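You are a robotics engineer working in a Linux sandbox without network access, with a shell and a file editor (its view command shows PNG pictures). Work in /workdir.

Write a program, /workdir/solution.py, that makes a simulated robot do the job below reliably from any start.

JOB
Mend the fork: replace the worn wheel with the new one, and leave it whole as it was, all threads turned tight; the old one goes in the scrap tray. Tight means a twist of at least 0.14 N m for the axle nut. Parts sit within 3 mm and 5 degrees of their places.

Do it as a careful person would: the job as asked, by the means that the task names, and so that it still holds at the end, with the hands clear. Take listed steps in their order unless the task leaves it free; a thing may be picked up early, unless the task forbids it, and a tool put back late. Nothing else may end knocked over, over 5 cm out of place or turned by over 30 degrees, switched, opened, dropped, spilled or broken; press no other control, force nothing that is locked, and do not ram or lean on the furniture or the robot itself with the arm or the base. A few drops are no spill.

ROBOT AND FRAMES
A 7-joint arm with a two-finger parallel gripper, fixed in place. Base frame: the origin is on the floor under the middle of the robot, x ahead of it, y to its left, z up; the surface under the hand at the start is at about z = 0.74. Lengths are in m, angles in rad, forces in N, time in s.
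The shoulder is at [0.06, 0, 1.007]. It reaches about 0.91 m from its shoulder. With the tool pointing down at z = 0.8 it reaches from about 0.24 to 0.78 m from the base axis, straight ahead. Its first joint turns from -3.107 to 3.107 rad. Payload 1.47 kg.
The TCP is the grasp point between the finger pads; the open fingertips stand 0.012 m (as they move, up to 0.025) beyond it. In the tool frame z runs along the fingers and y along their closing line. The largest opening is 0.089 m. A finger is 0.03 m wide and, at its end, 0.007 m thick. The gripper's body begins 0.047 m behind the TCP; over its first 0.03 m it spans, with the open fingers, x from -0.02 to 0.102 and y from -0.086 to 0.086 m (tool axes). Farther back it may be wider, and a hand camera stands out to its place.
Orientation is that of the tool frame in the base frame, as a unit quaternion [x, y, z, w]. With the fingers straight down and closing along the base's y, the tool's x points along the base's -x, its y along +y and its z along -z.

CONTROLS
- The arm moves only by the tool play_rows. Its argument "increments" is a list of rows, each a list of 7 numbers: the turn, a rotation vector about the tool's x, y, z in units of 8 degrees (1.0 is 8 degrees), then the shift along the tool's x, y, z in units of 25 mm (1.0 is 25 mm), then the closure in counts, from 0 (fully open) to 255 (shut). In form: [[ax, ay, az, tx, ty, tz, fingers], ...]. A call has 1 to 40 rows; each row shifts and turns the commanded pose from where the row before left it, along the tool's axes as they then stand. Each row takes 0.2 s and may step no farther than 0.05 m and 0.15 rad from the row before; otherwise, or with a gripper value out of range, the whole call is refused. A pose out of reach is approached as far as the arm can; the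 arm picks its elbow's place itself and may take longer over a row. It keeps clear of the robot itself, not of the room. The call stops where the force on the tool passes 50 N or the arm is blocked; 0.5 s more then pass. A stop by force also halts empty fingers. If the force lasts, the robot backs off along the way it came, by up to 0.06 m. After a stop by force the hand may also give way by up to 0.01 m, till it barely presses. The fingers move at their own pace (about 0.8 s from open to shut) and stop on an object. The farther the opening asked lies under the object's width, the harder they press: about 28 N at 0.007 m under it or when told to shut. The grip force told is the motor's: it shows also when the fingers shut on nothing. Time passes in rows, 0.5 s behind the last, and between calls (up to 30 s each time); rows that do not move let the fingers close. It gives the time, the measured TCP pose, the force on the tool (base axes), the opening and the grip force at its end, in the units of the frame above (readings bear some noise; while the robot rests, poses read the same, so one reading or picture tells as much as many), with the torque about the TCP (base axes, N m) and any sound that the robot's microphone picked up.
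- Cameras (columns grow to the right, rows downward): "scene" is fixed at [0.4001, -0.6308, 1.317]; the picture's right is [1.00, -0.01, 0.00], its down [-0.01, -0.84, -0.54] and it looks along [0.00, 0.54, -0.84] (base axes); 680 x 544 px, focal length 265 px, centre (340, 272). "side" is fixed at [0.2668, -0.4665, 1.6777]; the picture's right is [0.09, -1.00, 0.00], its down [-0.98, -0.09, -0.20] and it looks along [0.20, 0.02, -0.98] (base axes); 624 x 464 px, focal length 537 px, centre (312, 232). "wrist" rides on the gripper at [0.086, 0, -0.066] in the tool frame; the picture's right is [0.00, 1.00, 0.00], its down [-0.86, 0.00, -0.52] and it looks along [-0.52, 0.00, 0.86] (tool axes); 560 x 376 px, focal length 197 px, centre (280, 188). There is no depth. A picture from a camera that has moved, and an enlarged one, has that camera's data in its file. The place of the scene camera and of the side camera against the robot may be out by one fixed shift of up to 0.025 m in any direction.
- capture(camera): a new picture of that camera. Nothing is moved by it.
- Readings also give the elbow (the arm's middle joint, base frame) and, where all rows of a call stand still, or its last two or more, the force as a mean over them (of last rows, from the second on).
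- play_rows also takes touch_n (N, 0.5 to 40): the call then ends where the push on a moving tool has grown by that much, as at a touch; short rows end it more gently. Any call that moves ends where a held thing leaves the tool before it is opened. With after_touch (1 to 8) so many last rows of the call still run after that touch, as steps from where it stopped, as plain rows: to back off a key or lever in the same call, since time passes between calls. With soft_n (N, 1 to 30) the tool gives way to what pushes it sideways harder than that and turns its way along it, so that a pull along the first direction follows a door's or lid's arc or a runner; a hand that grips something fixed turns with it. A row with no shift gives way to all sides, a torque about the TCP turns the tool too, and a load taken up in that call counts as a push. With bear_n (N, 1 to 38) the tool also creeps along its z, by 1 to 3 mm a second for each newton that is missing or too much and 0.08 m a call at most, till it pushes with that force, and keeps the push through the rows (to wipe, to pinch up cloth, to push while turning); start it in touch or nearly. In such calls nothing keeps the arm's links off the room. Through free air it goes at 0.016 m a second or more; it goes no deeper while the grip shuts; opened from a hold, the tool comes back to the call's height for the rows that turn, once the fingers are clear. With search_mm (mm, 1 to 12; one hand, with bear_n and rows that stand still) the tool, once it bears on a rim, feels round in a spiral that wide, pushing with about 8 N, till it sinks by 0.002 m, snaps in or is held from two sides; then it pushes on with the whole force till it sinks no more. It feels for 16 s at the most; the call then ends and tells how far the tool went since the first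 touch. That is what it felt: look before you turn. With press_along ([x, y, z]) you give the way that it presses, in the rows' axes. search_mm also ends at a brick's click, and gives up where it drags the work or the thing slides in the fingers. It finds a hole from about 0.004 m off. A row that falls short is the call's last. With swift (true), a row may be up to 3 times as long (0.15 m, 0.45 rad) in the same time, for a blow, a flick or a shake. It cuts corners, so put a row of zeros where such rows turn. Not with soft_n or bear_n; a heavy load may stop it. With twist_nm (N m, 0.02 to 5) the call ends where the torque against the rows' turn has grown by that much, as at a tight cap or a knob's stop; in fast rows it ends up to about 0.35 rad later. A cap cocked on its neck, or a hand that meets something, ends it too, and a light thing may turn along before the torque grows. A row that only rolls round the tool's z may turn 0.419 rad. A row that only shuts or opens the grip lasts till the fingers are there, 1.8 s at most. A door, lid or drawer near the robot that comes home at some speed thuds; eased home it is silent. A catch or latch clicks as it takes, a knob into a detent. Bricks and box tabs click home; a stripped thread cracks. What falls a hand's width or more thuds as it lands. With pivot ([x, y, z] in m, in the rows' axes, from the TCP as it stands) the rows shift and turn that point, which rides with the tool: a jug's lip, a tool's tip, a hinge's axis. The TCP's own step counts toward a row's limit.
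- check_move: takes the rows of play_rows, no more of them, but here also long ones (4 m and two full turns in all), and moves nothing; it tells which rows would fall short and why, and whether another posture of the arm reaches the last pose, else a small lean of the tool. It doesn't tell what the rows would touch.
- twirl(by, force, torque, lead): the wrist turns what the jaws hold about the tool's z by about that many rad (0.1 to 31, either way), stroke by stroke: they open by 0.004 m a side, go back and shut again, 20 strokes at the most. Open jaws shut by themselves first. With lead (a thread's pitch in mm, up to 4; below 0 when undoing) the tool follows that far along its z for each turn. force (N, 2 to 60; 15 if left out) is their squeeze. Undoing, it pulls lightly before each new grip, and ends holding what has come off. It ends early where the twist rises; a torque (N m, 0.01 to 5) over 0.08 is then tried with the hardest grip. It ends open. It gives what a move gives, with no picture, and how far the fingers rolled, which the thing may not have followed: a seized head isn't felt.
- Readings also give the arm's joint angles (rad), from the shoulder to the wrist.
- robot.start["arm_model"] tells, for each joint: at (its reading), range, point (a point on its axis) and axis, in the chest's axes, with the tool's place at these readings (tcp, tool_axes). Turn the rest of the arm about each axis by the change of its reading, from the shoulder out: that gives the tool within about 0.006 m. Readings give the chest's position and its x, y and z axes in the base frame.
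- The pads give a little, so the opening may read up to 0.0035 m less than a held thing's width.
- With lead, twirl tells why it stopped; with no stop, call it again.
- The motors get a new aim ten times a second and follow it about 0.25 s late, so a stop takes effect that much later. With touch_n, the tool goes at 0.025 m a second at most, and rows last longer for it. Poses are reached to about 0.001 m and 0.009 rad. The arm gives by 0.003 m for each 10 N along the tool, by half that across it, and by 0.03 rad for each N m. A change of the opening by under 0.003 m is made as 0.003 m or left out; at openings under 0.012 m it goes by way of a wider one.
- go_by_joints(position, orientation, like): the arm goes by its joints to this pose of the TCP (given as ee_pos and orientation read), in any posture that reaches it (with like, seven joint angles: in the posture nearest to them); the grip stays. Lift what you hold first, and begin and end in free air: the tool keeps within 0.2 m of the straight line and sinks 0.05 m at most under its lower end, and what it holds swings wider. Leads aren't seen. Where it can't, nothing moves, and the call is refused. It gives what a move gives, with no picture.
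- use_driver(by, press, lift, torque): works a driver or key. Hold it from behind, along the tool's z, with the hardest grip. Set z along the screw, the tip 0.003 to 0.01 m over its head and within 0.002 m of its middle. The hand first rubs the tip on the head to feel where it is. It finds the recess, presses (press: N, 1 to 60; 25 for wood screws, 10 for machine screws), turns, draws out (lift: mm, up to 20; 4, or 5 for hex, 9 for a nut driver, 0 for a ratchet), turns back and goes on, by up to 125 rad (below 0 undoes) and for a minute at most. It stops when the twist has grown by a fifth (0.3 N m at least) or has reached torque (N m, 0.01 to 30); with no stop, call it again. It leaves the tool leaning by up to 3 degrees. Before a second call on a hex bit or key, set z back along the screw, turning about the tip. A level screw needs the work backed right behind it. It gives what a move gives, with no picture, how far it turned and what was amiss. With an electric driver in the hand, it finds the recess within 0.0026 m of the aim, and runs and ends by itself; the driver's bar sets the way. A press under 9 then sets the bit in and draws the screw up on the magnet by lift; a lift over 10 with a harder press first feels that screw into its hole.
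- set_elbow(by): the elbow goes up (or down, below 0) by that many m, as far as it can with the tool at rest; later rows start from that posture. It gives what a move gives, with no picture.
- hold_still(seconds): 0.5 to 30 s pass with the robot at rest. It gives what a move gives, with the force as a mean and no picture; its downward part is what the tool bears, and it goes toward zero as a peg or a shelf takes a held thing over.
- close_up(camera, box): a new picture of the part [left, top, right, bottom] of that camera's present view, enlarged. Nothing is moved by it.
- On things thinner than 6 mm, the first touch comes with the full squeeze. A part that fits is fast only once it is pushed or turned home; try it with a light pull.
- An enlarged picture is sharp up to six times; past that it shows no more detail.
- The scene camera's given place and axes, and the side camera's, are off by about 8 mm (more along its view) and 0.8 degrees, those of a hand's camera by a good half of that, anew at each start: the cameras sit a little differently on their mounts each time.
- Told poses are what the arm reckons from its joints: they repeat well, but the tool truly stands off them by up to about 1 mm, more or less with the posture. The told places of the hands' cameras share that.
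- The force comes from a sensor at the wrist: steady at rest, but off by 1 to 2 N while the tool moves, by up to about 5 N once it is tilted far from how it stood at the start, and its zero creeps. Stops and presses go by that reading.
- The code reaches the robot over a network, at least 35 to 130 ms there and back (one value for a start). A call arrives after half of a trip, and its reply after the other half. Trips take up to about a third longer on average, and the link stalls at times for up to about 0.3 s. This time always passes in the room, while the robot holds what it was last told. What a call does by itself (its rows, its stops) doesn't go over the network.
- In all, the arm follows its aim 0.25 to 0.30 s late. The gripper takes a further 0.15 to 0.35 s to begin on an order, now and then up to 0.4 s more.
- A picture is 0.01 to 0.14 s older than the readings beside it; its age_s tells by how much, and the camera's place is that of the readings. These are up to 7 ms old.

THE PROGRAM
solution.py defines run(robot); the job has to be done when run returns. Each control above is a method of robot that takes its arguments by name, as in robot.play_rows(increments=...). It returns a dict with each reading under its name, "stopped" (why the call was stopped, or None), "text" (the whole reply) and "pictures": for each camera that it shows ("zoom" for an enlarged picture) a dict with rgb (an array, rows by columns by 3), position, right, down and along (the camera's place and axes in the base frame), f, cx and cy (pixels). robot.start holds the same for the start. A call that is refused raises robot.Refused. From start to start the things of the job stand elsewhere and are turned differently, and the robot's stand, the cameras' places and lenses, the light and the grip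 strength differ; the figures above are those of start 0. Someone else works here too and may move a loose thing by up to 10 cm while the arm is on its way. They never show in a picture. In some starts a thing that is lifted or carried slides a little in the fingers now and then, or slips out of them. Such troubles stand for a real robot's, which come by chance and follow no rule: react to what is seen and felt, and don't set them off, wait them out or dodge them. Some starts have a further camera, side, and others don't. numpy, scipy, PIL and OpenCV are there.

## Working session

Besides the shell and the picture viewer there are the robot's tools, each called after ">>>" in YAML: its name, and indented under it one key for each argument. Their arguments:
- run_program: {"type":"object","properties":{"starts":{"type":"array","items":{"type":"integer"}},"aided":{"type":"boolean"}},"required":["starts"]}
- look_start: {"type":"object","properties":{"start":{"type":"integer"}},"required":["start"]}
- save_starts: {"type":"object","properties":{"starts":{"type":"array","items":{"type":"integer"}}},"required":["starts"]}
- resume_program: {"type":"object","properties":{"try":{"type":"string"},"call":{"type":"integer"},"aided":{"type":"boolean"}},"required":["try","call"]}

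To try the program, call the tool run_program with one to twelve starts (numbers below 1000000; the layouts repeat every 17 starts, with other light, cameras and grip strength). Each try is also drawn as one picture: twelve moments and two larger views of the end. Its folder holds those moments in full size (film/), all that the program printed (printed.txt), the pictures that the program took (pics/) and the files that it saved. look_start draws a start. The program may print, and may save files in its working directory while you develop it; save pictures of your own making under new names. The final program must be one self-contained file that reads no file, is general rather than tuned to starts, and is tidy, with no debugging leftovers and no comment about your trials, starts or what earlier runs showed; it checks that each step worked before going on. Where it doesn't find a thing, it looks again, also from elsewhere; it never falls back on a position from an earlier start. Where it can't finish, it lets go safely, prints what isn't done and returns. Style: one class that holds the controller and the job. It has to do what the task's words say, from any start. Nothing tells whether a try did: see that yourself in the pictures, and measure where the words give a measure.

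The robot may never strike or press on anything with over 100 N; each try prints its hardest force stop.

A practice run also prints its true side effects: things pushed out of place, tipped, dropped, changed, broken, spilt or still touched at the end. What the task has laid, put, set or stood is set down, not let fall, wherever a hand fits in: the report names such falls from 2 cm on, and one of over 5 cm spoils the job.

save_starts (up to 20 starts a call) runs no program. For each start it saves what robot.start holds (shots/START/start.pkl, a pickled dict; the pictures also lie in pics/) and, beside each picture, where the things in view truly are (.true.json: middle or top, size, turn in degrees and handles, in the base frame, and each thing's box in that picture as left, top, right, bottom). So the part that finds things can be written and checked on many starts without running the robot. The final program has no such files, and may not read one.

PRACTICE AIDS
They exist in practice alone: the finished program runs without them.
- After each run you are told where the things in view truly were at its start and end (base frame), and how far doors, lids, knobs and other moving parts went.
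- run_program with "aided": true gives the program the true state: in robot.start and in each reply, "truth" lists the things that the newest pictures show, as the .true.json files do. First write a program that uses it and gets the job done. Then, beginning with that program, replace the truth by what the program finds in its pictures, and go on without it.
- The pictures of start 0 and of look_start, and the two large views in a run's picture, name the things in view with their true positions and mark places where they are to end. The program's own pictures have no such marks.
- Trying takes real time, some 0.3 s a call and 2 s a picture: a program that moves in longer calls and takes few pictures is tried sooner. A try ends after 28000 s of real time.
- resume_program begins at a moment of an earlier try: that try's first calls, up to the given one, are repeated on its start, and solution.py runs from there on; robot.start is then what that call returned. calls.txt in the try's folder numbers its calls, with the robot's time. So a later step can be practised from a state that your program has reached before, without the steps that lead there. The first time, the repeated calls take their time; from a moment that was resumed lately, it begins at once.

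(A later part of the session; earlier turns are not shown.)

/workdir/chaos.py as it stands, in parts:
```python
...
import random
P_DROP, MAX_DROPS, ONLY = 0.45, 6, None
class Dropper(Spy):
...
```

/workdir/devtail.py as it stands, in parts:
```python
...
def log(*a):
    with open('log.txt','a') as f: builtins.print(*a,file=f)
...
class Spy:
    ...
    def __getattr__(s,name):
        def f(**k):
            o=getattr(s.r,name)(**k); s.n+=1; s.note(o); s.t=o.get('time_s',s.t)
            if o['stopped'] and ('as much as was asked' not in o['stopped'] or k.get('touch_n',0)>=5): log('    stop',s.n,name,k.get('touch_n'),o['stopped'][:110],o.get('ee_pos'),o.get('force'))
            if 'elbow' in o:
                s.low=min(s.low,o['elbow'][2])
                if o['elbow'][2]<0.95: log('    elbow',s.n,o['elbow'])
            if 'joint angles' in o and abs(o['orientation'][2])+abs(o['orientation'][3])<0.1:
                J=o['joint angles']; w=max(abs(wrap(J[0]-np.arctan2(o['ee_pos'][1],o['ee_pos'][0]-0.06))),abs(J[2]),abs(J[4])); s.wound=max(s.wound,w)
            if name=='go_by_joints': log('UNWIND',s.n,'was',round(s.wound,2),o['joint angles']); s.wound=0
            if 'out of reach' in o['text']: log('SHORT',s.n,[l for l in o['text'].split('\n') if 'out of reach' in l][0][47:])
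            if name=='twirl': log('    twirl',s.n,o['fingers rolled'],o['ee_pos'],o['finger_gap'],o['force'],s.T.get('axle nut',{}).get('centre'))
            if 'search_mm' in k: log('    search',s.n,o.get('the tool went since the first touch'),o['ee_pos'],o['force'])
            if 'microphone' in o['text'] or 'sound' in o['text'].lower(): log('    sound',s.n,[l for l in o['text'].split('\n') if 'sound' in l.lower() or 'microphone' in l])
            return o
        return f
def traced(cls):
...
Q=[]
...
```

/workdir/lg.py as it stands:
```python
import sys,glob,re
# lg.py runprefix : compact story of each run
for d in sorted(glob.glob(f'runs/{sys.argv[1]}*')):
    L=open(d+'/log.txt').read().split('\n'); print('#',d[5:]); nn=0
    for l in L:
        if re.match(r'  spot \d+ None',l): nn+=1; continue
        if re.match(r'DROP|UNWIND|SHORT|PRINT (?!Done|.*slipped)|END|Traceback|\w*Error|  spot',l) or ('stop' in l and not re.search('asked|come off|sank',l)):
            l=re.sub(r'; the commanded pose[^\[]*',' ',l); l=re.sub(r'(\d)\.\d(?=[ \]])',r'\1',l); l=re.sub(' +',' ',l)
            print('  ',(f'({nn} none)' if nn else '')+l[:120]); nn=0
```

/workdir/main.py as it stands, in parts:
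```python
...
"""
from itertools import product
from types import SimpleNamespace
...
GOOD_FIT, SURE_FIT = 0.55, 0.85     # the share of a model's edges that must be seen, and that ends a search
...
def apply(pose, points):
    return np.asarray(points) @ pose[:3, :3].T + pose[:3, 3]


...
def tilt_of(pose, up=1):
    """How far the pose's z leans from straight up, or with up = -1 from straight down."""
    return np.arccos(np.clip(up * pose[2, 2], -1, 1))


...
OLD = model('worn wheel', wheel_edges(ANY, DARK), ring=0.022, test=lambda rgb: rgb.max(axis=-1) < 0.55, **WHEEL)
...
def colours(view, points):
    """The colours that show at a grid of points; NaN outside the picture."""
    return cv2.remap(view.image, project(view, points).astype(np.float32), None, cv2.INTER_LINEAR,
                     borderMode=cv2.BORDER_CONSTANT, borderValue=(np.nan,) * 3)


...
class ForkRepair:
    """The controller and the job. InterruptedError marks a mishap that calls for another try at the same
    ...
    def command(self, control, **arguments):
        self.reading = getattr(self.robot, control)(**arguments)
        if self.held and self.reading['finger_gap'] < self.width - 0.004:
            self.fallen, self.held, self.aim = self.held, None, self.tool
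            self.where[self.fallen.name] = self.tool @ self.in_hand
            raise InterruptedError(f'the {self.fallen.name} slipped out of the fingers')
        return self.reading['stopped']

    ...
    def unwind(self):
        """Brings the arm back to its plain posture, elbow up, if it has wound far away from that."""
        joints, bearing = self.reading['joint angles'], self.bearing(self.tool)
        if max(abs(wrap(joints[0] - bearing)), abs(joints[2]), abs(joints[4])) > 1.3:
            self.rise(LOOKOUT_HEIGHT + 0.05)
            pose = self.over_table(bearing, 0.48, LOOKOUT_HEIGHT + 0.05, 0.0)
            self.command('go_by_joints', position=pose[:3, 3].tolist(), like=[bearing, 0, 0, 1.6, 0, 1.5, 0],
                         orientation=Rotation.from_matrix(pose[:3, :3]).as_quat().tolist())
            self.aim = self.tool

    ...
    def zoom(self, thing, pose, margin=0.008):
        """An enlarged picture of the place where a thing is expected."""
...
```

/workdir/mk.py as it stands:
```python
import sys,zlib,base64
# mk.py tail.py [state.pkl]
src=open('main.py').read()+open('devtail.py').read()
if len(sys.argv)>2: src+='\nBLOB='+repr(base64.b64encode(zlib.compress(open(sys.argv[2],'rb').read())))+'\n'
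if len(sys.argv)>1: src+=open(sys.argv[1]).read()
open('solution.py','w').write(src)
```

>>> run_program:
  starts: [200,201,202,203,204,205,206,207,208,209,210,211]

```text
start 200: the program ran to its end; ended at 618 s after 183 calls; force stops 0; side effects: none; picture: runs/033_start200/film.png
truly, at the start (base frame, m): new wheel middle [0.551, 0.223, 0.757], turned 42.0 degrees; red fork leg middle [0.716, 0.161, 0.812], turned -45.0 degrees; axle nut middle [0.7, 0.177, 0.824], turned -45.0 degrees; worn wheel middle [0.7, 0.177, 0.789], turned -45.0 degrees; scrap tray top [0.742, -0.041, 0.744], turned -59.0 degrees; scrap tray middle [0.742, -0.041, 0.754], turned -59.0 degrees
truly, at the end (base frame, m): new wheel middle [0.7, 0.177, 0.789], turned 133.0 degrees; red fork leg middle [0.716, 0.161, 0.812], turned -45.0 degrees; axle nut middle [0.7, 0.177, 0.824], turned -56.0 degrees; worn wheel middle [0.742, -0.042, 0.761], turned -30.0 degrees; scrap tray top [0.742, -0.041, 0.744], turned -59.0 degrees; scrap tray middle [0.742, -0.041, 0.754], turned -59.0 degrees
Done: the new wheel is fitted, the nut is home and tight, and the worn wheel lies in the tray.

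start 201: the program ran to its end; ended at 618 s after 183 calls; force stops 0; side effects: none; picture: runs/033_start201/film.png
truly, at the start (base frame, m): new wheel middle [0.312, 0.4, 0.757], turned -118.0 degrees; red fork leg middle [0.47, 0.408, 0.812], turned -90.0 degrees; axle nut middle [0.47, 0.43, 0.824], turned -90.0 degrees; worn wheel middle [0.47, 0.43, 0.789], turned -90.0 degrees; scrap tray top [0.504, 0.249, 0.744], turned -73.0 degrees; teal camp t-shirt middle [0.45, -0.298, 0.766], its own corners (two of the hem, then the upper outer ends) [[0.395, -0.321, 0.746], [0.42, -0.274, 0.742], [0.459, -0.331, 0.741], [0.449, -0.152, 0.747]], the middle of its top edge [0.49, -0.26, 0.742], 20% lying open; scrap tray middle [0.504, 0.249, 0.754], turned -73.0 degrees
truly, at the end (base frame, m): new wheel middle [0.47, 0.43, 0.789], turned 143.0 degrees; red fork leg middle [0.47, 0.409, 0.812], turned -90.0 degrees; axle nut middle [0.47, 0.43, 0.824], turned -94.0 degrees; worn wheel middle [0.502, 0.249, 0.761], turned 137.0 degrees; scrap tray top [0.504, 0.249, 0.744], turned -73.0 degrees; scrap tray middle [0.504, 0.249, 0.754], turned -73.0 degrees; fork leaflet middle [0.714, 0.357, 0.873], turned -88.0 degrees
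Done: the new wheel is fitted, the nut is home and tight, and the worn wheel lies in the tray.

start 202: the program ran to its end; ended at 747 s after 285 calls; force stops 0; side effects: none; picture: runs/033_start202/film.png
truly, at the start (base frame, m): new wheel middle [0.385, 0.55, 0.757], turned -145.0 degrees; red fork leg middle [0.47, 0.408, 0.812], turned -90.0 degrees; axle nut middle [0.47, 0.43, 0.824], turned -90.0 degrees; worn wheel middle [0.47, 0.43, 0.789], turned -90.0 degrees; scrap tray top [0.461, 0.241, 0.744], turned -103.0 degrees; scrap tray middle [0.461, 0.241, 0.754], turned -103.0 degrees; fork leaflet middle [0.709, 0.308, 0.873], turned -104.0 degrees
truly, at the end (base frame, m): new wheel middle [0.47, 0.43, 0.789], turned -79.0 degrees; red fork leg middle [0.47, 0.409, 0.812], turned -90.0 degrees; axle nut middle [0.47, 0.43, 0.824], turned -23.0 degrees; worn wheel middle [0.462, 0.241, 0.761], turned 107.0 degrees; scrap tray top [0.461, 0.241, 0.744], turned -103.0 degrees; scrap tray middle [0.461, 0.241, 0.754], turned -103.0 degrees; fork leaflet middle [0.709, 0.308, 0.873], turned -104.0 degrees
Trying again: the axle nut slipped out of the fingers.
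Trying again: the axle nut slipped out of the fingers.
Trying again: the fork leg slipped out of the fingers.
Done: the new wheel is fitted, the nut is home and tight, and the worn wheel lies in the tray.

start 203: the program ran to its end; ended at 648 s after 171 calls; force stops 0; side effects: none; picture: runs/033_start203/film.png
truly, at the start (base frame, m): new wheel middle [0.498, -0.221, 0.757], turned -77.0 degrees; red fork leg middle [0.47, -0.392, 0.812], turned -90.0 degrees; axle nut middle [0.47, -0.37, 0.824], turned -90.0 degrees; worn wheel middle [0.47, -0.37, 0.789], turned -90.0 degrees; scrap tray top [0.334, -0.513, 0.744], turned -62.0 degrees; scrap tray middle [0.334, -0.513, 0.754], turned -62.0 degrees; fork leaflet middle [0.727, -0.444, 0.873], turned -108.0 degrees; roller bearing middle [0.445, -0.02, 0.744], turned 71.0 degrees
truly, at the end (base frame, m): new wheel middle [0.47, -0.37, 0.789], turned 10.0 degrees; red fork leg middle [0.47, -0.391, 0.812], turned -90.0 degrees; axle nut middle [0.47, -0.37, 0.824], turned 56.0 degrees; worn wheel middle [0.334, -0.513, 0.761], turned -92.0 degrees; scrap tray top [0.334, -0.513, 0.744], turned -62.0 degrees; scrap tray middle [0.334, -0.513, 0.754], turned -62.0 degrees; fork leaflet middle [0.727, -0.444, 0.873], turned -108.0 degrees
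Done: the new wheel is fitted, the nut is home and tight, and the worn wheel lies in the tray.

start 204: the program ran to its end; ended at 817 s after 256 calls; force stops 0; side effects: none; picture: runs/033_start204/film.png
truly, at the start (base frame, m): new wheel middle [0.554, -0.234, 0.757], turned -13.0 degrees; red fork leg middle [0.47, -0.392, 0.812], turned -90.0 degrees; axle nut middle [0.47, -0.37, 0.824], turned -90.0 degrees; worn wheel middle [0.47, -0.37, 0.789], turned -90.0 degrees; scrap tray top [0.436, -0.581, 0.744], turned -68.0 degrees; roller shaft middle [0.46, 0.18, 0.83], turned -90.0 degrees; belt pulley middle [0.375, 0.065, 0.748], turned -90.0 degrees; shaft nut middle [0.36, -0.015, 0.747], turned -90.0 degrees; roller bearing middle [0.445, -0.02, 0.744], turned 71.0 degrees; orange star wheel middle [0.495, 0.055, 0.747], turned 2.0 degrees; green intake wheel middle [0.51, 0.31, 0.75], turned -44.0 degrees
truly, at the end (base frame, m): new wheel middle [0.471, -0.37, 0.789], turned 67.0 degrees; red fork leg middle [0.47, -0.391, 0.812], turned -90.0 degrees; axle nut middle [0.47, -0.37, 0.824], turned 70.0 degrees; worn wheel middle [0.439, -0.578, 0.761], turned -59.0 degrees; scrap tray top [0.441, -0.576, 0.744], turned -67.0 degrees; scrap tray middle [0.441, -0.576, 0.754], turned -67.0 degrees; fork leaflet middle [0.803, -0.428, 0.873], turned -85.0 degrees
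Trying again: the worn wheel slipped out of the fingers.
Trying again: the worn wheel slipped out of the fingers.
Done: the new wheel is fitted, the nut is home and tight, and the worn wheel lies in the tray.

start 205: the program ran to its end; ended at 832 s after 238 calls; force stops 0; side effects: none; picture: runs/033_start205/film.png
truly, at the start (base frame, m): new wheel middle [0.366, -0.179, 0.757], turned 135.0 degrees; red fork leg middle [0.47, -0.392, 0.812], turned -90.0 degrees; axle nut middle [0.47, -0.37, 0.824], turned -90.0 degrees; worn wheel middle [0.47, -0.37, 0.789], turned -90.0 degrees; scrap tray top [0.336, -0.537, 0.744], turned -101.0 degrees; scrap tray middle [0.336, -0.537, 0.754], turned -101.0 degrees
truly, at the end (base frame, m): new wheel middle [0.47, -0.37, 0.789], turned -40.0 degrees; red fork leg middle [0.47, -0.392, 0.812], turned -90.0 degrees; axle nut middle [0.47, -0.37, 0.824], turned -138.0 degrees; worn wheel middle [0.336, -0.538, 0.761], turned -132.0 degrees; scrap tray top [0.336, -0.537, 0.744], turned -101.0 degrees; scrap tray middle [0.336, -0.537, 0.754], turned -101.0 degrees
Trying again: the fork leg slipped out of the fingers.
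Trying again: the worn wheel slipped out of the fingers.
Trying again: the axle nut slipped out of the fingers.
Done: the new wheel is fitted, the nut is home and tight, and the worn wheel lies in the tray.

start 206: the program ran to its end; ended at 594 s after 171 calls; force stops 0; side effects: none; picture: runs/033_start206/film.png
truly, at the start (base frame, m): new wheel middle [0.267, 0.523, 0.757], turned 92.0 degrees; red fork leg middle [0.397, 0.409, 0.812], turned -45.0 degrees; axle nut middle [0.382, 0.424, 0.824], turned -45.0 degrees; worn wheel middle [0.382, 0.424, 0.789], turned -45.0 degrees; scrap tray top [0.49, 0.231, 0.744], turned -48.0 degrees; shaft nut middle [0.053, 0.598, 0.747], turned -45.0 degrees; belt pulley middle [0.007, 0.665, 0.748], turned -45.0 degrees; roller bearing middle [0.117, 0.654, 0.744], turned 116.0 degrees
truly, at the end (base frame, m): new wheel middle [0.382, 0.424, 0.789], turned -170.0 degrees; red fork leg middle [0.398, 0.409, 0.812], turned -45.0 degrees; axle nut middle [0.382, 0.424, 0.824], turned -56.0 degrees; worn wheel middle [0.49, 0.229, 0.761], turned -20.0 degrees; scrap tray top [0.491, 0.231, 0.744], turned -48.0 degrees; scrap tray middle [0.491, 0.231, 0.754], turned -48.0 degrees; fork leaflet middle [0.581, 0.513, 0.873], turned -46.0 degrees
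Done: the new wheel is fitted, the nut is home and tight, and the worn wheel lies in the tray.

start 207: the program ran to its end; ended at 607 s after 169 calls; force stops 0; side effects: none; picture: runs/033_start207/film.png
truly, at the start (base frame, m): new wheel middle [0.198, 0.596, 0.757], turned -54.0 degrees; red fork leg middle [0.342, 0.52, 0.812], turned 0.0 degrees; axle nut middle [0.32, 0.52, 0.824], turned 0.0 degrees; worn wheel middle [0.32, 0.52, 0.789], turned 0.0 degrees; scrap tray top [0.548, 0.499, 0.744], turned -18.0 degrees; shaft nut middle [-0.035, 0.41, 0.747], turned 0.0 degrees; roller bearing middle [-0.03, 0.495, 0.744], turned 161.0 degrees; belt pulley middle [-0.115, 0.425, 0.748], turned 0.0 degrees; orange star wheel middle [-0.105, 0.545, 0.747], turned 92.0 degrees; roller shaft middle [-0.23, 0.51, 0.83], turned 0.0 degrees
truly, at the end (base frame, m): new wheel middle [0.321, 0.52, 0.789], turned -59.0 degrees; red fork leg middle [0.343, 0.52, 0.812], turned 0.0 degrees; axle nut middle [0.32, 0.52, 0.824], turned -5.0 degrees; worn wheel middle [0.549, 0.499, 0.761], turned 12.0 degrees; scrap tray top [0.548, 0.499, 0.744], turned -18.0 degrees; scrap tray middle [0.548, 0.499, 0.754], turned -18.0 degrees; fork leaflet middle [0.382, 0.839, 0.873], turned 3.0 degrees
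Done: the new wheel is fitted, the nut is home and tight, and the worn wheel lies in the tray.

start 208: the program ran to its end; ended at 611 s after 169 calls; force stops 0; side effects: none; picture: runs/033_start208/film.png
truly, at the start (base frame, m): new wheel middle [0.105, 0.603, 0.757], turned 10.0 degrees; red fork leg middle [0.242, 0.52, 0.812], turned 0.0 degrees; axle nut middle [0.22, 0.52, 0.824], turned 0.0 degrees; worn wheel middle [0.22, 0.52, 0.789], turned 0.0 degrees; scrap tray top [0.396, 0.478, 0.744], turned -5.0 degrees; scrap tray middle [0.396, 0.478, 0.754], turned -5.0 degrees
truly, at the end (base frame, m): new wheel middle [0.22, 0.52, 0.789], turned 6.0 degrees; red fork leg middle [0.242, 0.52, 0.812], turned 0.0 degrees; axle nut middle [0.22, 0.52, 0.824], turned -12.0 degrees; worn wheel middle [0.397, 0.479, 0.761], turned 145.0 degrees; scrap tray top [0.396, 0.478, 0.744], turned -5.0 degrees; scrap tray middle [0.396, 0.478, 0.754], turned -5.0 degrees; fork leaflet middle [0.343, 0.789, 0.873], turned -8.0 degrees
Done: the new wheel is fitted, the nut is home and tight, and the worn wheel lies in the tray.

start 209: the program ran to its end; ended at 789 s after 182 calls; force stops 0; side effects: none; picture: runs/033_start209/film.png
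truly, at the start (base frame, m): new wheel middle [0.226, 0.336, 0.757], turned -55.0 degrees; red fork leg middle [0.442, 0.52, 0.812], turned 0.0 degrees; axle nut middle [0.42, 0.52, 0.824], turned 0.0 degrees; worn wheel middle [0.42, 0.52, 0.789], turned 0.0 degrees; scrap tray top [0.648, 0.471, 0.744], turned 8.0 degrees; shaft nut middle [0.065, 0.41, 0.747], turned 0.0 degrees; roller bearing middle [0.07, 0.495, 0.744], turned 161.0 degrees
truly, at the end (base frame, m): new wheel middle [0.42, 0.52, 0.789], turned 75.0 degrees; red fork leg middle [0.442, 0.52, 0.812], turned 0.0 degrees; axle nut middle [0.42, 0.52, 0.824], turned 65.0 degrees; worn wheel middle [0.649, 0.472, 0.761], turned -21.0 degrees; scrap tray top [0.648, 0.471, 0.744], turned 8.0 degrees; scrap tray middle [0.648, 0.471, 0.754], turned 8.0 degrees; fork leaflet middle [0.491, 0.814, 0.873], turned 11.0 degrees
Done: the new wheel is fitted, the nut is home and tight, and the worn wheel lies in the tray.

start 210: the program ran to its end; ended at 625 s after 171 calls; force stops 0; side effects: none; picture: runs/033_start210/film.png
truly, at the start (base frame, m): new wheel middle [-0.001, 0.675, 0.757], turned -151.0 degrees; red fork leg middle [0.142, 0.62, 0.812], turned 0.0 degrees; axle nut middle [0.12, 0.62, 0.824], turned 0.0 degrees; worn wheel middle [0.12, 0.62, 0.789], turned 0.0 degrees; scrap tray top [0.307, 0.663, 0.744], turned 19.0 degrees
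truly, at the end (base frame, m): new wheel middle [0.12, 0.62, 0.789], turned -154.0 degrees; red fork leg middle [0.143, 0.62, 0.812], turned 0.0 degrees; axle nut middle [0.12, 0.62, 0.824], turned 169.0 degrees; worn wheel middle [0.308, 0.662, 0.761], turned -131.0 degrees; scrap tray top [0.307, 0.663, 0.744], turned 19.0 degrees; scrap tray middle [0.307, 0.663, 0.754], turned 19.0 degrees; fork leaflet middle [0.185, 0.912, 0.873], turned 10.0 degrees
Done: the new wheel is fitted, the nut is home and tight, and the worn wheel lies in the tray.

start 211: the program ran to its end; ended at 646 s after 188 calls; force stops 0; side effects: none; picture: runs/033_start211/film.png
truly, at the start (base frame, m): new wheel middle [0.37, 0.482, 0.757], turned -19.0 degrees; red fork leg middle [0.52, 0.458, 0.812], turned -90.0 degrees; axle nut middle [0.52, 0.48, 0.824], turned -90.0 degrees; worn wheel middle [0.52, 0.48, 0.789], turned -90.0 degrees; scrap tray top [0.524, 0.275, 0.744], turned -116.0 degrees; scrap tray middle [0.524, 0.275, 0.754], turned -116.0 degrees
truly, at the end (base frame, m): new wheel middle [0.52, 0.48, 0.789], turned -84.0 degrees; red fork leg middle [0.52, 0.458, 0.812], turned -90.0 degrees; axle nut middle [0.52, 0.48, 0.824], turned -100.0 degrees; worn wheel middle [0.524, 0.274, 0.761], turned 97.0 degrees; scrap tray top [0.524, 0.275, 0.744], turned -116.0 degrees; scrap tray middle [0.524, 0.275, 0.754], turned -116.0 degrees; fork leaflet middle [0.783, 0.464, 0.873], turned -91.0 degrees
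Trying again: the fork leg slipped out of the fingers.
Done: the new wheel is fitted, the nut is home and tight, and the worn wheel lies in the tray.
```

View /workdir/runs/033_start202/film.png

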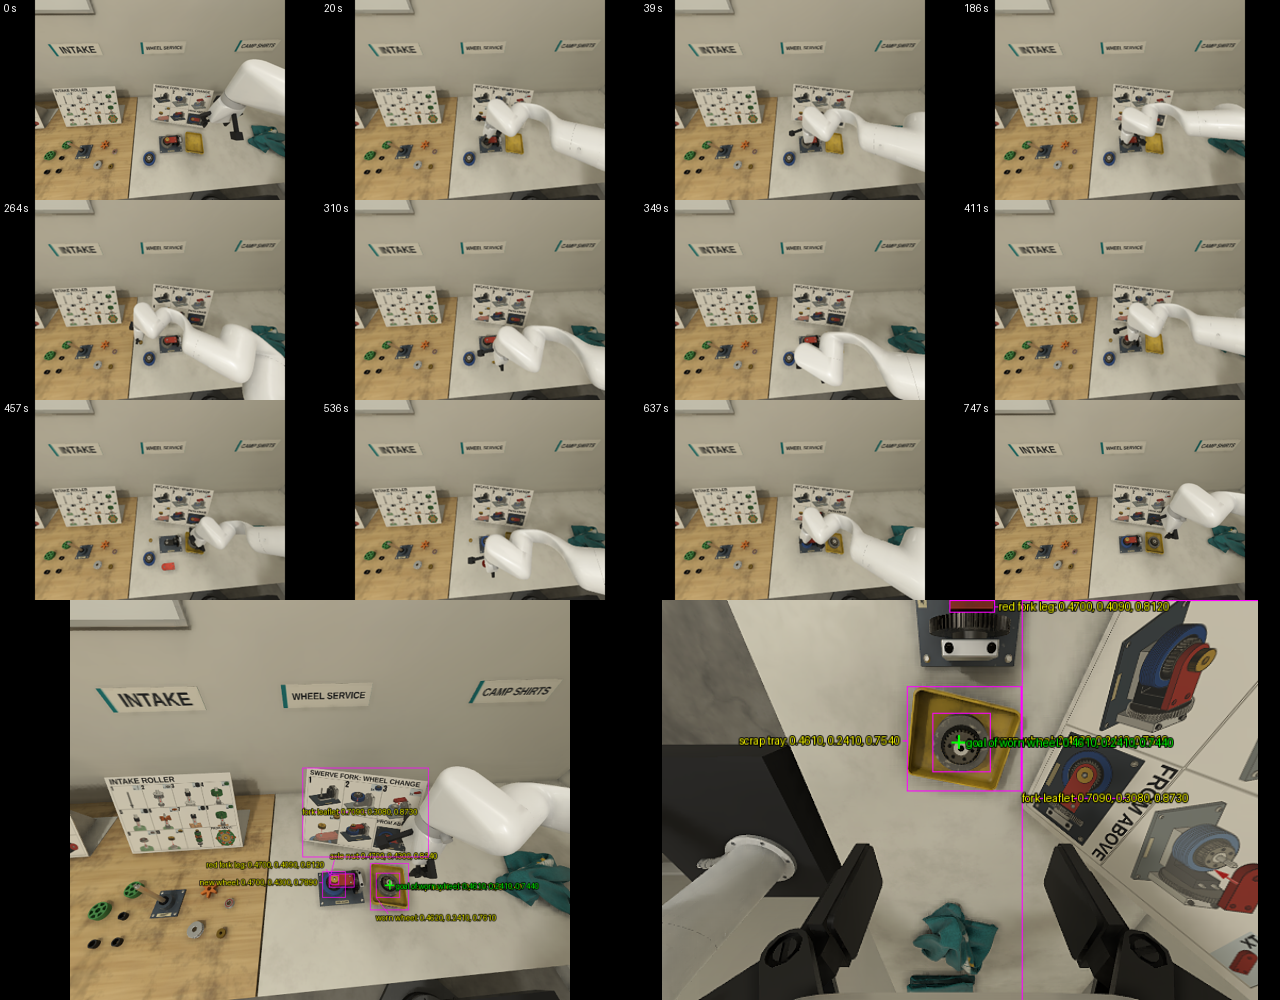

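```bash
cd /workdir; cp main.py main_v3.py; grep -h "sound" runs/0[23]*/log.txt | sed -E 's/sound [0-9]+//; s/[0-9.]+//g' | sort | uniq -c | sort -rn | head; grep -h "twist_of_nut" runs/02[1-9]*/log.txt runs/03*/log.txt | awk '{print $3}' | sort -n | awk '{a[NR]=$1} END{print NR,a[1],a[2],a[3],a[4],a[5],a[int(NR/2)],a[NR]}'; grep -h "feel_nut" runs/02[1-9]*/log.txt runs/03*/log.txt | awk '$2>100{print $3}' | sort -n | awk '{a[NR]=$1} END{print NR,a[1],a[int(NR/2)],a[NR]}'
```

```text
46 0.2000 0.2100 0.2200 0.2300 0.2300 0.2500 0.3400
46 -0.0005 0.0001 0.0006
```

```bash
cd /workdir; cat > ed7.py <<'E'
s=open('main.py').read()
def rep(a,b,n=1):
    global s
    assert s.count(a)==n,(s.count(a),a); s=s.replace(a,b)
rep('''            self.command('go_by_joints', position=pose[:3, 3].tolist(), like=[bearing, 0, 0, 1.6, 0, 1.5, 0],
                         orientation=Rotation.from_matrix(pose[:3, :3]).as_quat().tolist())
''','''            with suppress(self.robot.Refused):      # the arm can go on as it stands
                self.command('go_by_joints', position=pose[:3, 3].tolist(), like=[bearing, 0, 0, 1.6, 0, 1.5, 0],
                             orientation=Rotation.from_matrix(pose[:3, :3]).as_quat().tolist())
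''')
rep('''from itertools import product''','''from contextlib import suppress
from itertools import product''')
open('main.py','w').write(s)
d=open('devtail.py').read()
d=d.replace("""            if 'microphone' in o['text'] or 'sound' in o['text'].lower(): log('    sound',s.n,[l for l in o['text'].split('\\n') if 'sound' in l.lower() or 'microphone' in l])
""","""            for l in o['text'].split('\\n'):
                if any(w in l.lower() for w in ('sound','microphone','heard','thud','crack','click')): log('    sound',s.n,name,l[:150])
""")
open('devtail.py','w').write(d)
E
python ed7.py; grep -c thud devtail.py; grep -h "held thing left" runs/0*/log.txt | awk '{print $4}' | sort | uniq -c; sed -i 's/P_DROP, MAX_DROPS, ONLY = 0.45, 6, None/P_DROP, MAX_DROPS, ONLY = 0.4, 4, None/' chaos.py; python mk.py chaos.py
```

```text
1
     26 15
      1 3
     11 None
      1 STOP
      5 in
      1 torque
```

>>> run_program:
  starts: [93,94,95,96,97,98,99,100]
  aided: true

```text
start 93: the program ran to its end; ended at 826 s after 347 calls; force stops 0; side effects: none; picture: runs/034_start93/film.png
truly, at the start (base frame, m): new wheel middle [0.257, 0.345, 0.757], turned 131.0 degrees; red fork leg middle [0.468, 0.338, 0.812], turned -45.0 degrees; axle nut middle [0.453, 0.354, 0.824], turned -45.0 degrees; worn wheel middle [0.453, 0.354, 0.789], turned -45.0 degrees; scrap tray top [0.607, 0.202, 0.744], turned -45.0 degrees; shaft nut middle [0.124, 0.527, 0.747], turned -45.0 degrees; roller bearing middle [0.187, 0.583, 0.744], turned 116.0 degrees; belt pulley middle [0.078, 0.594, 0.748], turned -45.0 degrees
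truly, at the end (base frame, m): new wheel middle [0.452, 0.354, 0.789], turned -120.0 degrees; red fork leg middle [0.468, 0.338, 0.812], turned -45.0 degrees; axle nut middle [0.453, 0.354, 0.824], turned -40.0 degrees; worn wheel middle [0.611, 0.201, 0.761], turned 132.0 degrees; scrap tray top [0.61, 0.201, 0.744], turned -45.0 degrees; scrap tray middle [0.61, 0.201, 0.754], turned -45.0 degrees; fork leaflet middle [0.765, 0.5, 0.873], turned -46.0 degrees
Trying again: the axle nut slipped out of the fingers.
Trying again: the axle nut slipped out of the fingers.
Trying again: the worn wheel slipped out of the fingers.
Trying again: the worn wheel slipped out of the fingers.
Done: the new wheel is fitted, the nut is home and tight, and the worn wheel lies in the tray.

start 94: the program ran to its end; ended at 646 s after 214 calls; force stops 0; side effects: none; picture: runs/034_start94/film.png
truly, at the start (base frame, m): new wheel middle [0.361, -0.262, 0.757], turned 125.0 degrees; red fork leg middle [0.47, -0.392, 0.812], turned -90.0 degrees; axle nut middle [0.47, -0.37, 0.824], turned -90.0 degrees; worn wheel middle [0.47, -0.37, 0.789], turned -90.0 degrees; scrap tray top [0.558, -0.556, 0.744], turned -67.0 degrees; shaft nut middle [0.36, -0.015, 0.747], turned -90.0 degrees; roller bearing middle [0.445, -0.02, 0.744], turned 71.0 degrees; belt pulley middle [0.375, 0.065, 0.748], turned -90.0 degrees; orange star wheel middle [0.495, 0.055, 0.747], turned 2.0 degrees
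truly, at the end (base frame, m): new wheel middle [0.47, -0.369, 0.789], turned 176.0 degrees; red fork leg middle [0.47, -0.392, 0.812], turned -90.0 degrees; axle nut middle [0.47, -0.37, 0.824], turned -102.0 degrees; worn wheel middle [0.558, -0.556, 0.761], turned 144.0 degrees; scrap tray top [0.558, -0.556, 0.744], turned -67.0 degrees; scrap tray middle [0.558, -0.556, 0.754], turned -67.0 degrees; fork leaflet middle [0.805, -0.436, 0.873], turned -91.0 degrees
Trying again: the worn wheel slipped out of the fingers.
Trying again: the axle nut slipped out of the fingers.
Done: the new wheel is fitted, the nut is home and tight, and the worn wheel lies in the tray.

start 95: the program ran to its end; ended at 771 s after 339 calls; force stops 0; side effects: none; picture: runs/034_start95/film.png
truly, at the start (base frame, m): new wheel middle [0.312, 0.526, 0.757], turned 164.0 degrees; red fork leg middle [0.47, 0.408, 0.812], turned -90.0 degrees; axle nut middle [0.47, 0.43, 0.824], turned -90.0 degrees; worn wheel middle [0.47, 0.43, 0.789], turned -90.0 degrees; scrap tray top [0.409, 0.226, 0.744], turned -103.0 degrees; scrap tray middle [0.409, 0.226, 0.754], turned -103.0 degrees; fork leaflet middle [0.692, 0.297, 0.873], turned -80.0 degrees
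truly, at the end (base frame, m): new wheel middle [0.47, 0.43, 0.789], turned -127.0 degrees; red fork leg middle [0.47, 0.408, 0.812], turned -90.0 degrees; axle nut middle [0.47, 0.43, 0.824], turned 39.0 degrees; worn wheel middle [0.409, 0.226, 0.761], turned -103.0 degrees; scrap tray top [0.409, 0.226, 0.744], turned -103.0 degrees; scrap tray middle [0.409, 0.226, 0.754], turned -103.0 degrees; fork leaflet middle [0.692, 0.297, 0.873], turned -80.0 degrees
Trying again: the axle nut slipped out of the fingers.
Trying again: the axle nut slipped out of the fingers.
Trying again: the fork leg slipped out of the fingers.
Trying again: the fork leg slipped out of the fingers.
Trying again: the fork leg slipped out of the fingers.
Trying again: the fork leg slipped out of the fingers.
Trying again: the new wheel slipped out of the fingers.
Trying again: the fork leg slipped out of the fingers.
Trying again: the fork leg slipped out of the fingers.
Done: the new wheel is fitted, the nut is home and tight, and the worn wheel lies in the tray.

start 96: the program ran to its end; ended at 904 s after 386 calls; force stops 0; side effects: none; picture: runs/034_start96/film.png
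truly, at the start (base frame, m): new wheel middle [0.159, 0.579, 0.757], turned -13.0 degrees; red fork leg middle [0.327, 0.55, 0.812], turned -45.0 degrees; axle nut middle [0.311, 0.566, 0.824], turned -45.0 degrees; worn wheel middle [0.311, 0.566, 0.789], turned -45.0 degrees; scrap tray top [0.449, 0.386, 0.744], turned -77.0 degrees; scrap tray middle [0.449, 0.386, 0.754], turned -77.0 degrees
truly, at the end (base frame, m): new wheel middle [0.311, 0.566, 0.789], turned -9.0 degrees; red fork leg middle [0.327, 0.55, 0.812], turned -45.0 degrees; axle nut middle [0.311, 0.566, 0.824], turned -152.0 degrees; worn wheel middle [0.45, 0.386, 0.761], turned -47.0 degrees; scrap tray top [0.449, 0.386, 0.744], turned -77.0 degrees; scrap tray middle [0.449, 0.386, 0.754], turned -77.0 degrees; fork leaflet middle [0.549, 0.738, 0.873], turned -59.0 degrees
Trying again: the axle nut slipped out of the fingers.
Trying again: the axle nut slipped out of the fingers.
Trying again: the axle nut slipped out of the fingers.
Trying again: the axle nut slipped out of the fingers.
Trying again: the axle nut slipped out of the fingers.
Trying again: the axle nut slipped out of the fingers.
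Trying again: the axle nut slipped out of the fingers.
Trying again: the fork leg slipped out of the fingers.
Done: the new wheel is fitted, the nut is home and tight, and the worn wheel lies in the tray.

start 97: the program ran to its end; ended at 1024 s after 430 calls; force stops 0; side effects: none; picture: runs/034_start97/film.png
truly, at the start (base frame, m): new wheel middle [0.448, -0.337, 0.757], turned 153.0 degrees; red fork leg middle [0.52, -0.492, 0.812], turned -90.0 degrees; axle nut middle [0.52, -0.47, 0.824], turned -90.0 degrees; worn wheel middle [0.52, -0.47, 0.789], turned -90.0 degrees; scrap tray top [0.399, -0.632, 0.744], turned -58.0 degrees; shaft nut middle [0.41, -0.115, 0.747], turned -90.0 degrees; belt pulley middle [0.425, -0.035, 0.748], turned -90.0 degrees; roller bearing middle [0.495, -0.12, 0.744], turned 71.0 degrees
truly, at the end (base frame, m): new wheel middle [0.52, -0.47, 0.789], turned 71.0 degrees; red fork leg middle [0.52, -0.492, 0.812], turned -90.0 degrees; axle nut middle [0.52, -0.47, 0.824], turned 56.0 degrees; worn wheel middle [0.4, -0.633, 0.761], turned -89.0 degrees; scrap tray top [0.399, -0.631, 0.744], turned -58.0 degrees; scrap tray middle [0.399, -0.631, 0.754], turned -58.0 degrees; fork leaflet middle [0.784, -0.535, 0.873], turned -108.0 degrees
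Trying again: the axle nut slipped out of the fingers.
Trying again: the axle nut slipped out of the fingers.
Trying again: the axle nut slipped out of the fingers.
Trying again: the fork leg slipped out of the fingers.
Trying again: the axle nut slipped out of the fingers.
Trying again: the axle nut slipped out of the fingers.
Trying again: the axle nut slipped out of the fingers.
Done: the new wheel is fitted, the nut is home and tight, and the worn wheel lies in the tray.

start 98: the program ran to its end; ended at 1251 s after 711 calls; force stops 0; side effects: none; picture: runs/034_start98/film.png
truly, at the start (base frame, m): new wheel middle [0.551, 0.223, 0.757], turned 42.0 degrees; red fork leg middle [0.716, 0.161, 0.812], turned -45.0 degrees; axle nut middle [0.7, 0.177, 0.824], turned -45.0 degrees; worn wheel middle [0.7, 0.177, 0.789], turned -45.0 degrees; scrap tray top [0.742, -0.041, 0.744], turned -59.0 degrees; shaft nut middle [0.371, 0.35, 0.747], turned -45.0 degrees
truly, at the end (base frame, m): new wheel middle [0.7, 0.176, 0.789], turned 122.0 degrees; red fork leg middle [0.715, 0.161, 0.812], turned -45.0 degrees; axle nut middle [0.7, 0.177, 0.824], turned -39.0 degrees; worn wheel middle [0.743, -0.042, 0.761], turned -159.0 degrees; scrap tray top [0.742, -0.04, 0.744], turned -59.0 degrees; scrap tray middle [0.742, -0.04, 0.754], turned -59.0 degrees
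Trying again: the worn wheel slipped out of the fingers.
Trying again: the worn wheel slipped out of the fingers.
Trying again: the worn wheel slipped out of the fingers.
Trying again: the worn wheel slipped out of the fingers.
Trying again: the worn wheel slipped out of the fingers.
Trying again: the axle nut slipped out of the fingers.
Done: the new wheel is fitted, the nut is home and tight, and the worn wheel lies in the tray.

start 99: the program ran to its end; ended at 657 s after 189 calls; force stops 0; side effects: none; picture: runs/034_start99/film.png
truly, at the start (base frame, m): new wheel middle [0.312, 0.4, 0.757], turned -118.0 degrees; red fork leg middle [0.47, 0.408, 0.812], turned -90.0 degrees; axle nut middle [0.47, 0.43, 0.824], turned -90.0 degrees; worn wheel middle [0.47, 0.43, 0.789], turned -90.0 degrees; scrap tray top [0.504, 0.249, 0.744], turned -73.0 degrees
truly, at the end (base frame, m): new wheel middle [0.47, 0.43, 0.789], turned 148.0 degrees; red fork leg middle [0.47, 0.409, 0.812], turned -90.0 degrees; axle nut middle [0.47, 0.43, 0.824], turned 75.0 degrees; worn wheel middle [0.502, 0.248, 0.761], turned 137.0 degrees; scrap tray top [0.504, 0.249, 0.744], turned -73.0 degrees; scrap tray middle [0.504, 0.249, 0.754], turned -73.0 degrees; fork leaflet middle [0.714, 0.357, 0.873], turned -88.0 degrees
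Trying again: the fork leg slipped out of the fingers.
Done: the new wheel is fitted, the nut is home and tight, and the worn wheel lies in the tray.

start 100: the program ran to its end; ended at 633 s after 203 calls; force stops 0; side effects: none; picture: runs/034_start100/film.png
truly, at the start (base frame, m): new wheel middle [0.385, 0.55, 0.757], turned -145.0 degrees; red fork leg middle [0.47, 0.408, 0.812], turned -90.0 degrees; axle nut middle [0.47, 0.43, 0.824], turned -90.0 degrees; worn wheel middle [0.47, 0.43, 0.789], turned -90.0 degrees; scrap tray top [0.461, 0.241, 0.744], turned -103.0 degrees; scrap tray middle [0.461, 0.241, 0.754], turned -103.0 degrees; fork leaflet middle [0.709, 0.308, 0.873], turned -104.0 degrees
truly, at the end (base frame, m): new wheel middle [0.469, 0.43, 0.789], turned -142.0 degrees; red fork leg middle [0.47, 0.408, 0.812], turned -90.0 degrees; axle nut middle [0.47, 0.43, 0.824], turned -102.0 degrees; worn wheel middle [0.461, 0.242, 0.761], turned 107.0 degrees; scrap tray top [0.461, 0.241, 0.744], turned -103.0 degrees; scrap tray middle [0.461, 0.241, 0.754], turned -103.0 degrees; fork leaflet middle [0.709, 0.308, 0.873], turned -104.0 degrees
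Trying again: the fork leg slipped out of the fingers.
Trying again: the fork leg slipped out of the fingers.
Done: the new wheel is fitted, the nut is home and tight, and the worn wheel lies in the tray.
```

```bash
cd /workdir; python lg.py 034_start98 | cut -c1-110; grep -h "sound" runs/034*/log.txt | sed -E 's/sound [0-9]+//; s/[0-9.]+//g' | sort | uniq -c | sort -rn | head -5; grep -h -B1 "slipped" runs/034*/log.txt | grep -v "slipped\|^--\|DROP" | cut -c1-100
```

```text
# 034_start98
   UNWIND 6 was 2.33 [0.536, 0.01, -0.237, 1.676, 0.003, 1.459, 0]
   DROP 73 worn wheel from [-0 -0. 91] to [-0 0 49] tilt 0
    spot 78 [ 0 -0 32. ] y-0 t0 cpu0.1
   DROP 90 worn wheel from [ -0 -0 129] to [-3 -3 97] tilt 19
   (2 none) spot 128 [ 52 -58 37] y178 t90 cpu6.8
   (1 none) spot 160 [-47 -38 68] y-160 t90 cpu7.1
   (3 none) spot 218 [-123 -50. 42] y67 t90 cpu6.0
   (9 none) spot 357 [-26. -2 41] y44 t6 cpu6.9
    spot 372 [ 0 -0 32] y0 t0 cpu0.1
   DROP 384 worn wheel from [ 0 0 85. ] to [-0 0 49] tilt 0
    spot 398 [ 0 0 31] y-0 t0 cpu8.4
   DROP 412 worn wheel from [ 94. -61 139] to [ -13 -199 23] tilt 164
   (2 none) spot 449 [ 60 -86 71] y84 t67 cpu6.9
   (2 none) spot 495 [ -13 -205 39] y-136 t163 cpu3.1
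    spot 524 [-215 78 35. ] y44 t180 cpu0.4
   SHORT 526 row 20 (row 20: the arm is stretched; short by 0.004 m and 0.07 rad)
   SHORT 536 row 3 (row 3: the arm is stretched; short by 0.002 m and 0.052 rad)
   SHORT 537 row 1 (row 1: the arm is stretched; short by 0.002 m and 0.052 rad)
    spot 556 [-155 42 38] y31 t90 cpu3.1
    stop 566 play_rows 15 stopped in row 8: the held thing left the tool [0.624, 0.3266, 0.8233] [-0.2, 0.7, 0
    spot 572 [-145 4 10] y44 t14 cpu0.4
    spot 626 [ -24 -122 0. ] y-56 t0 cpu0.4
    spot 651 [-156 -16 -0. ] y44 t0 cpu0.3
    stop 661 play_rows 15 stopped in row 17: the held thing left the tool [0.5765, 0.2756, 0.8491] [0.3, 0.6, 
    spot 671 [-194 -24 -0. ] y44 t0 cpu2.0
   END 711 1251 197.71076142 elbow 0.9879 wound 1.1
     10      play_rows heard: thud
    stop 117 play_rows 15 stopped in row 9: the held thing left the tool; the commanded pose is now 
    stop 168 play_rows 15 stopped in row 16: the held thing left the tool; the commanded pose is now
    sound 53 play_rows heard: thud
    sound 107 play_rows heard: thud
    stop 123 play_rows 15 stopped in row 9: the held thing left the tool; the commanded pose is now 
    sound 147 play_rows heard: thud
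    stop 271 play_rows 15 stopped in row 13: the held thing left the tool; the commanded pose is now
    stop 27 play_rows None stopped in row 7: the held thing left the tool; the commanded pose is now
    sound 61 play_rows heard: thud
    stop 212 play_rows 15 stopped in row 19: the held thing left the tool; the commanded pose is now
    stop 248 play_rows 15 stopped in row 7: the held thing left the tool; the commanded pose is now 
    stop 96 play_rows 15 stopped in row 10: the held thing left the tool; the commanded pose is now 
    stop 263 play_rows 15 stopped in row 18: the held thing left the tool; the commanded pose is now
    stop 384 play_rows 15 stopped in row 13: the held thing left the tool; the commanded pose is now
    stop 566 play_rows 15 stopped in row 8: the held thing left the tool; the commanded pose is now 
    stop 661 play_rows 15 stopped in row 17: the held thing left the tool; the commanded pose is now
```

```bash
cd /workdir; cat chaos.py > chaos_old.py; cat >> chaos_old.py <<'E'
P_DROP, MAX_DROPS, ONLY = 0.9, 4, ['worn wheel']
_measure=ForkRepair.measure
def measure(self,thing,pose,least=GOOD_FIT):
    r=_measure(self,thing,pose,least)
    if thing is OLD and r is not None and least==GOOD_FIT:
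        v=self.zoom(thing,r); t=self.robot.T['worn wheel']; e=np.linalg.norm(apply(r,(0,0,0.0175))-t['centre'])
        rim=np.vstack([each.points for each in thing.edges[:2]]); m=np.array(thing.middle); out=[]
        for k in (0.85,0.6,0.3):
            c=colours(v,apply(r,m+k*(rim-m))[None])[0]; mx=c.max(axis=1); tint=np.ptp(c,axis=1)/(mx+0.1)
            out+=[np.nanmedian(mx),np.nanquantile(mx,0.85),np.nanquantile(tint,0.85)]
        log('SIL',self.robot.n,f'err {e*1000:.0f} t{np.degrees(tilt_of(r)):.0f} q{Q[-1]:.2f}',' '.join(f'{x:.2f}' for x in out))
    return r
ForkRepair.measure=measure
def stop(self,*a): raise RuntimeError('enough')
ForkRepair.mount=stop
E
python mk.py chaos_old.py
```

```text
(no output)
```

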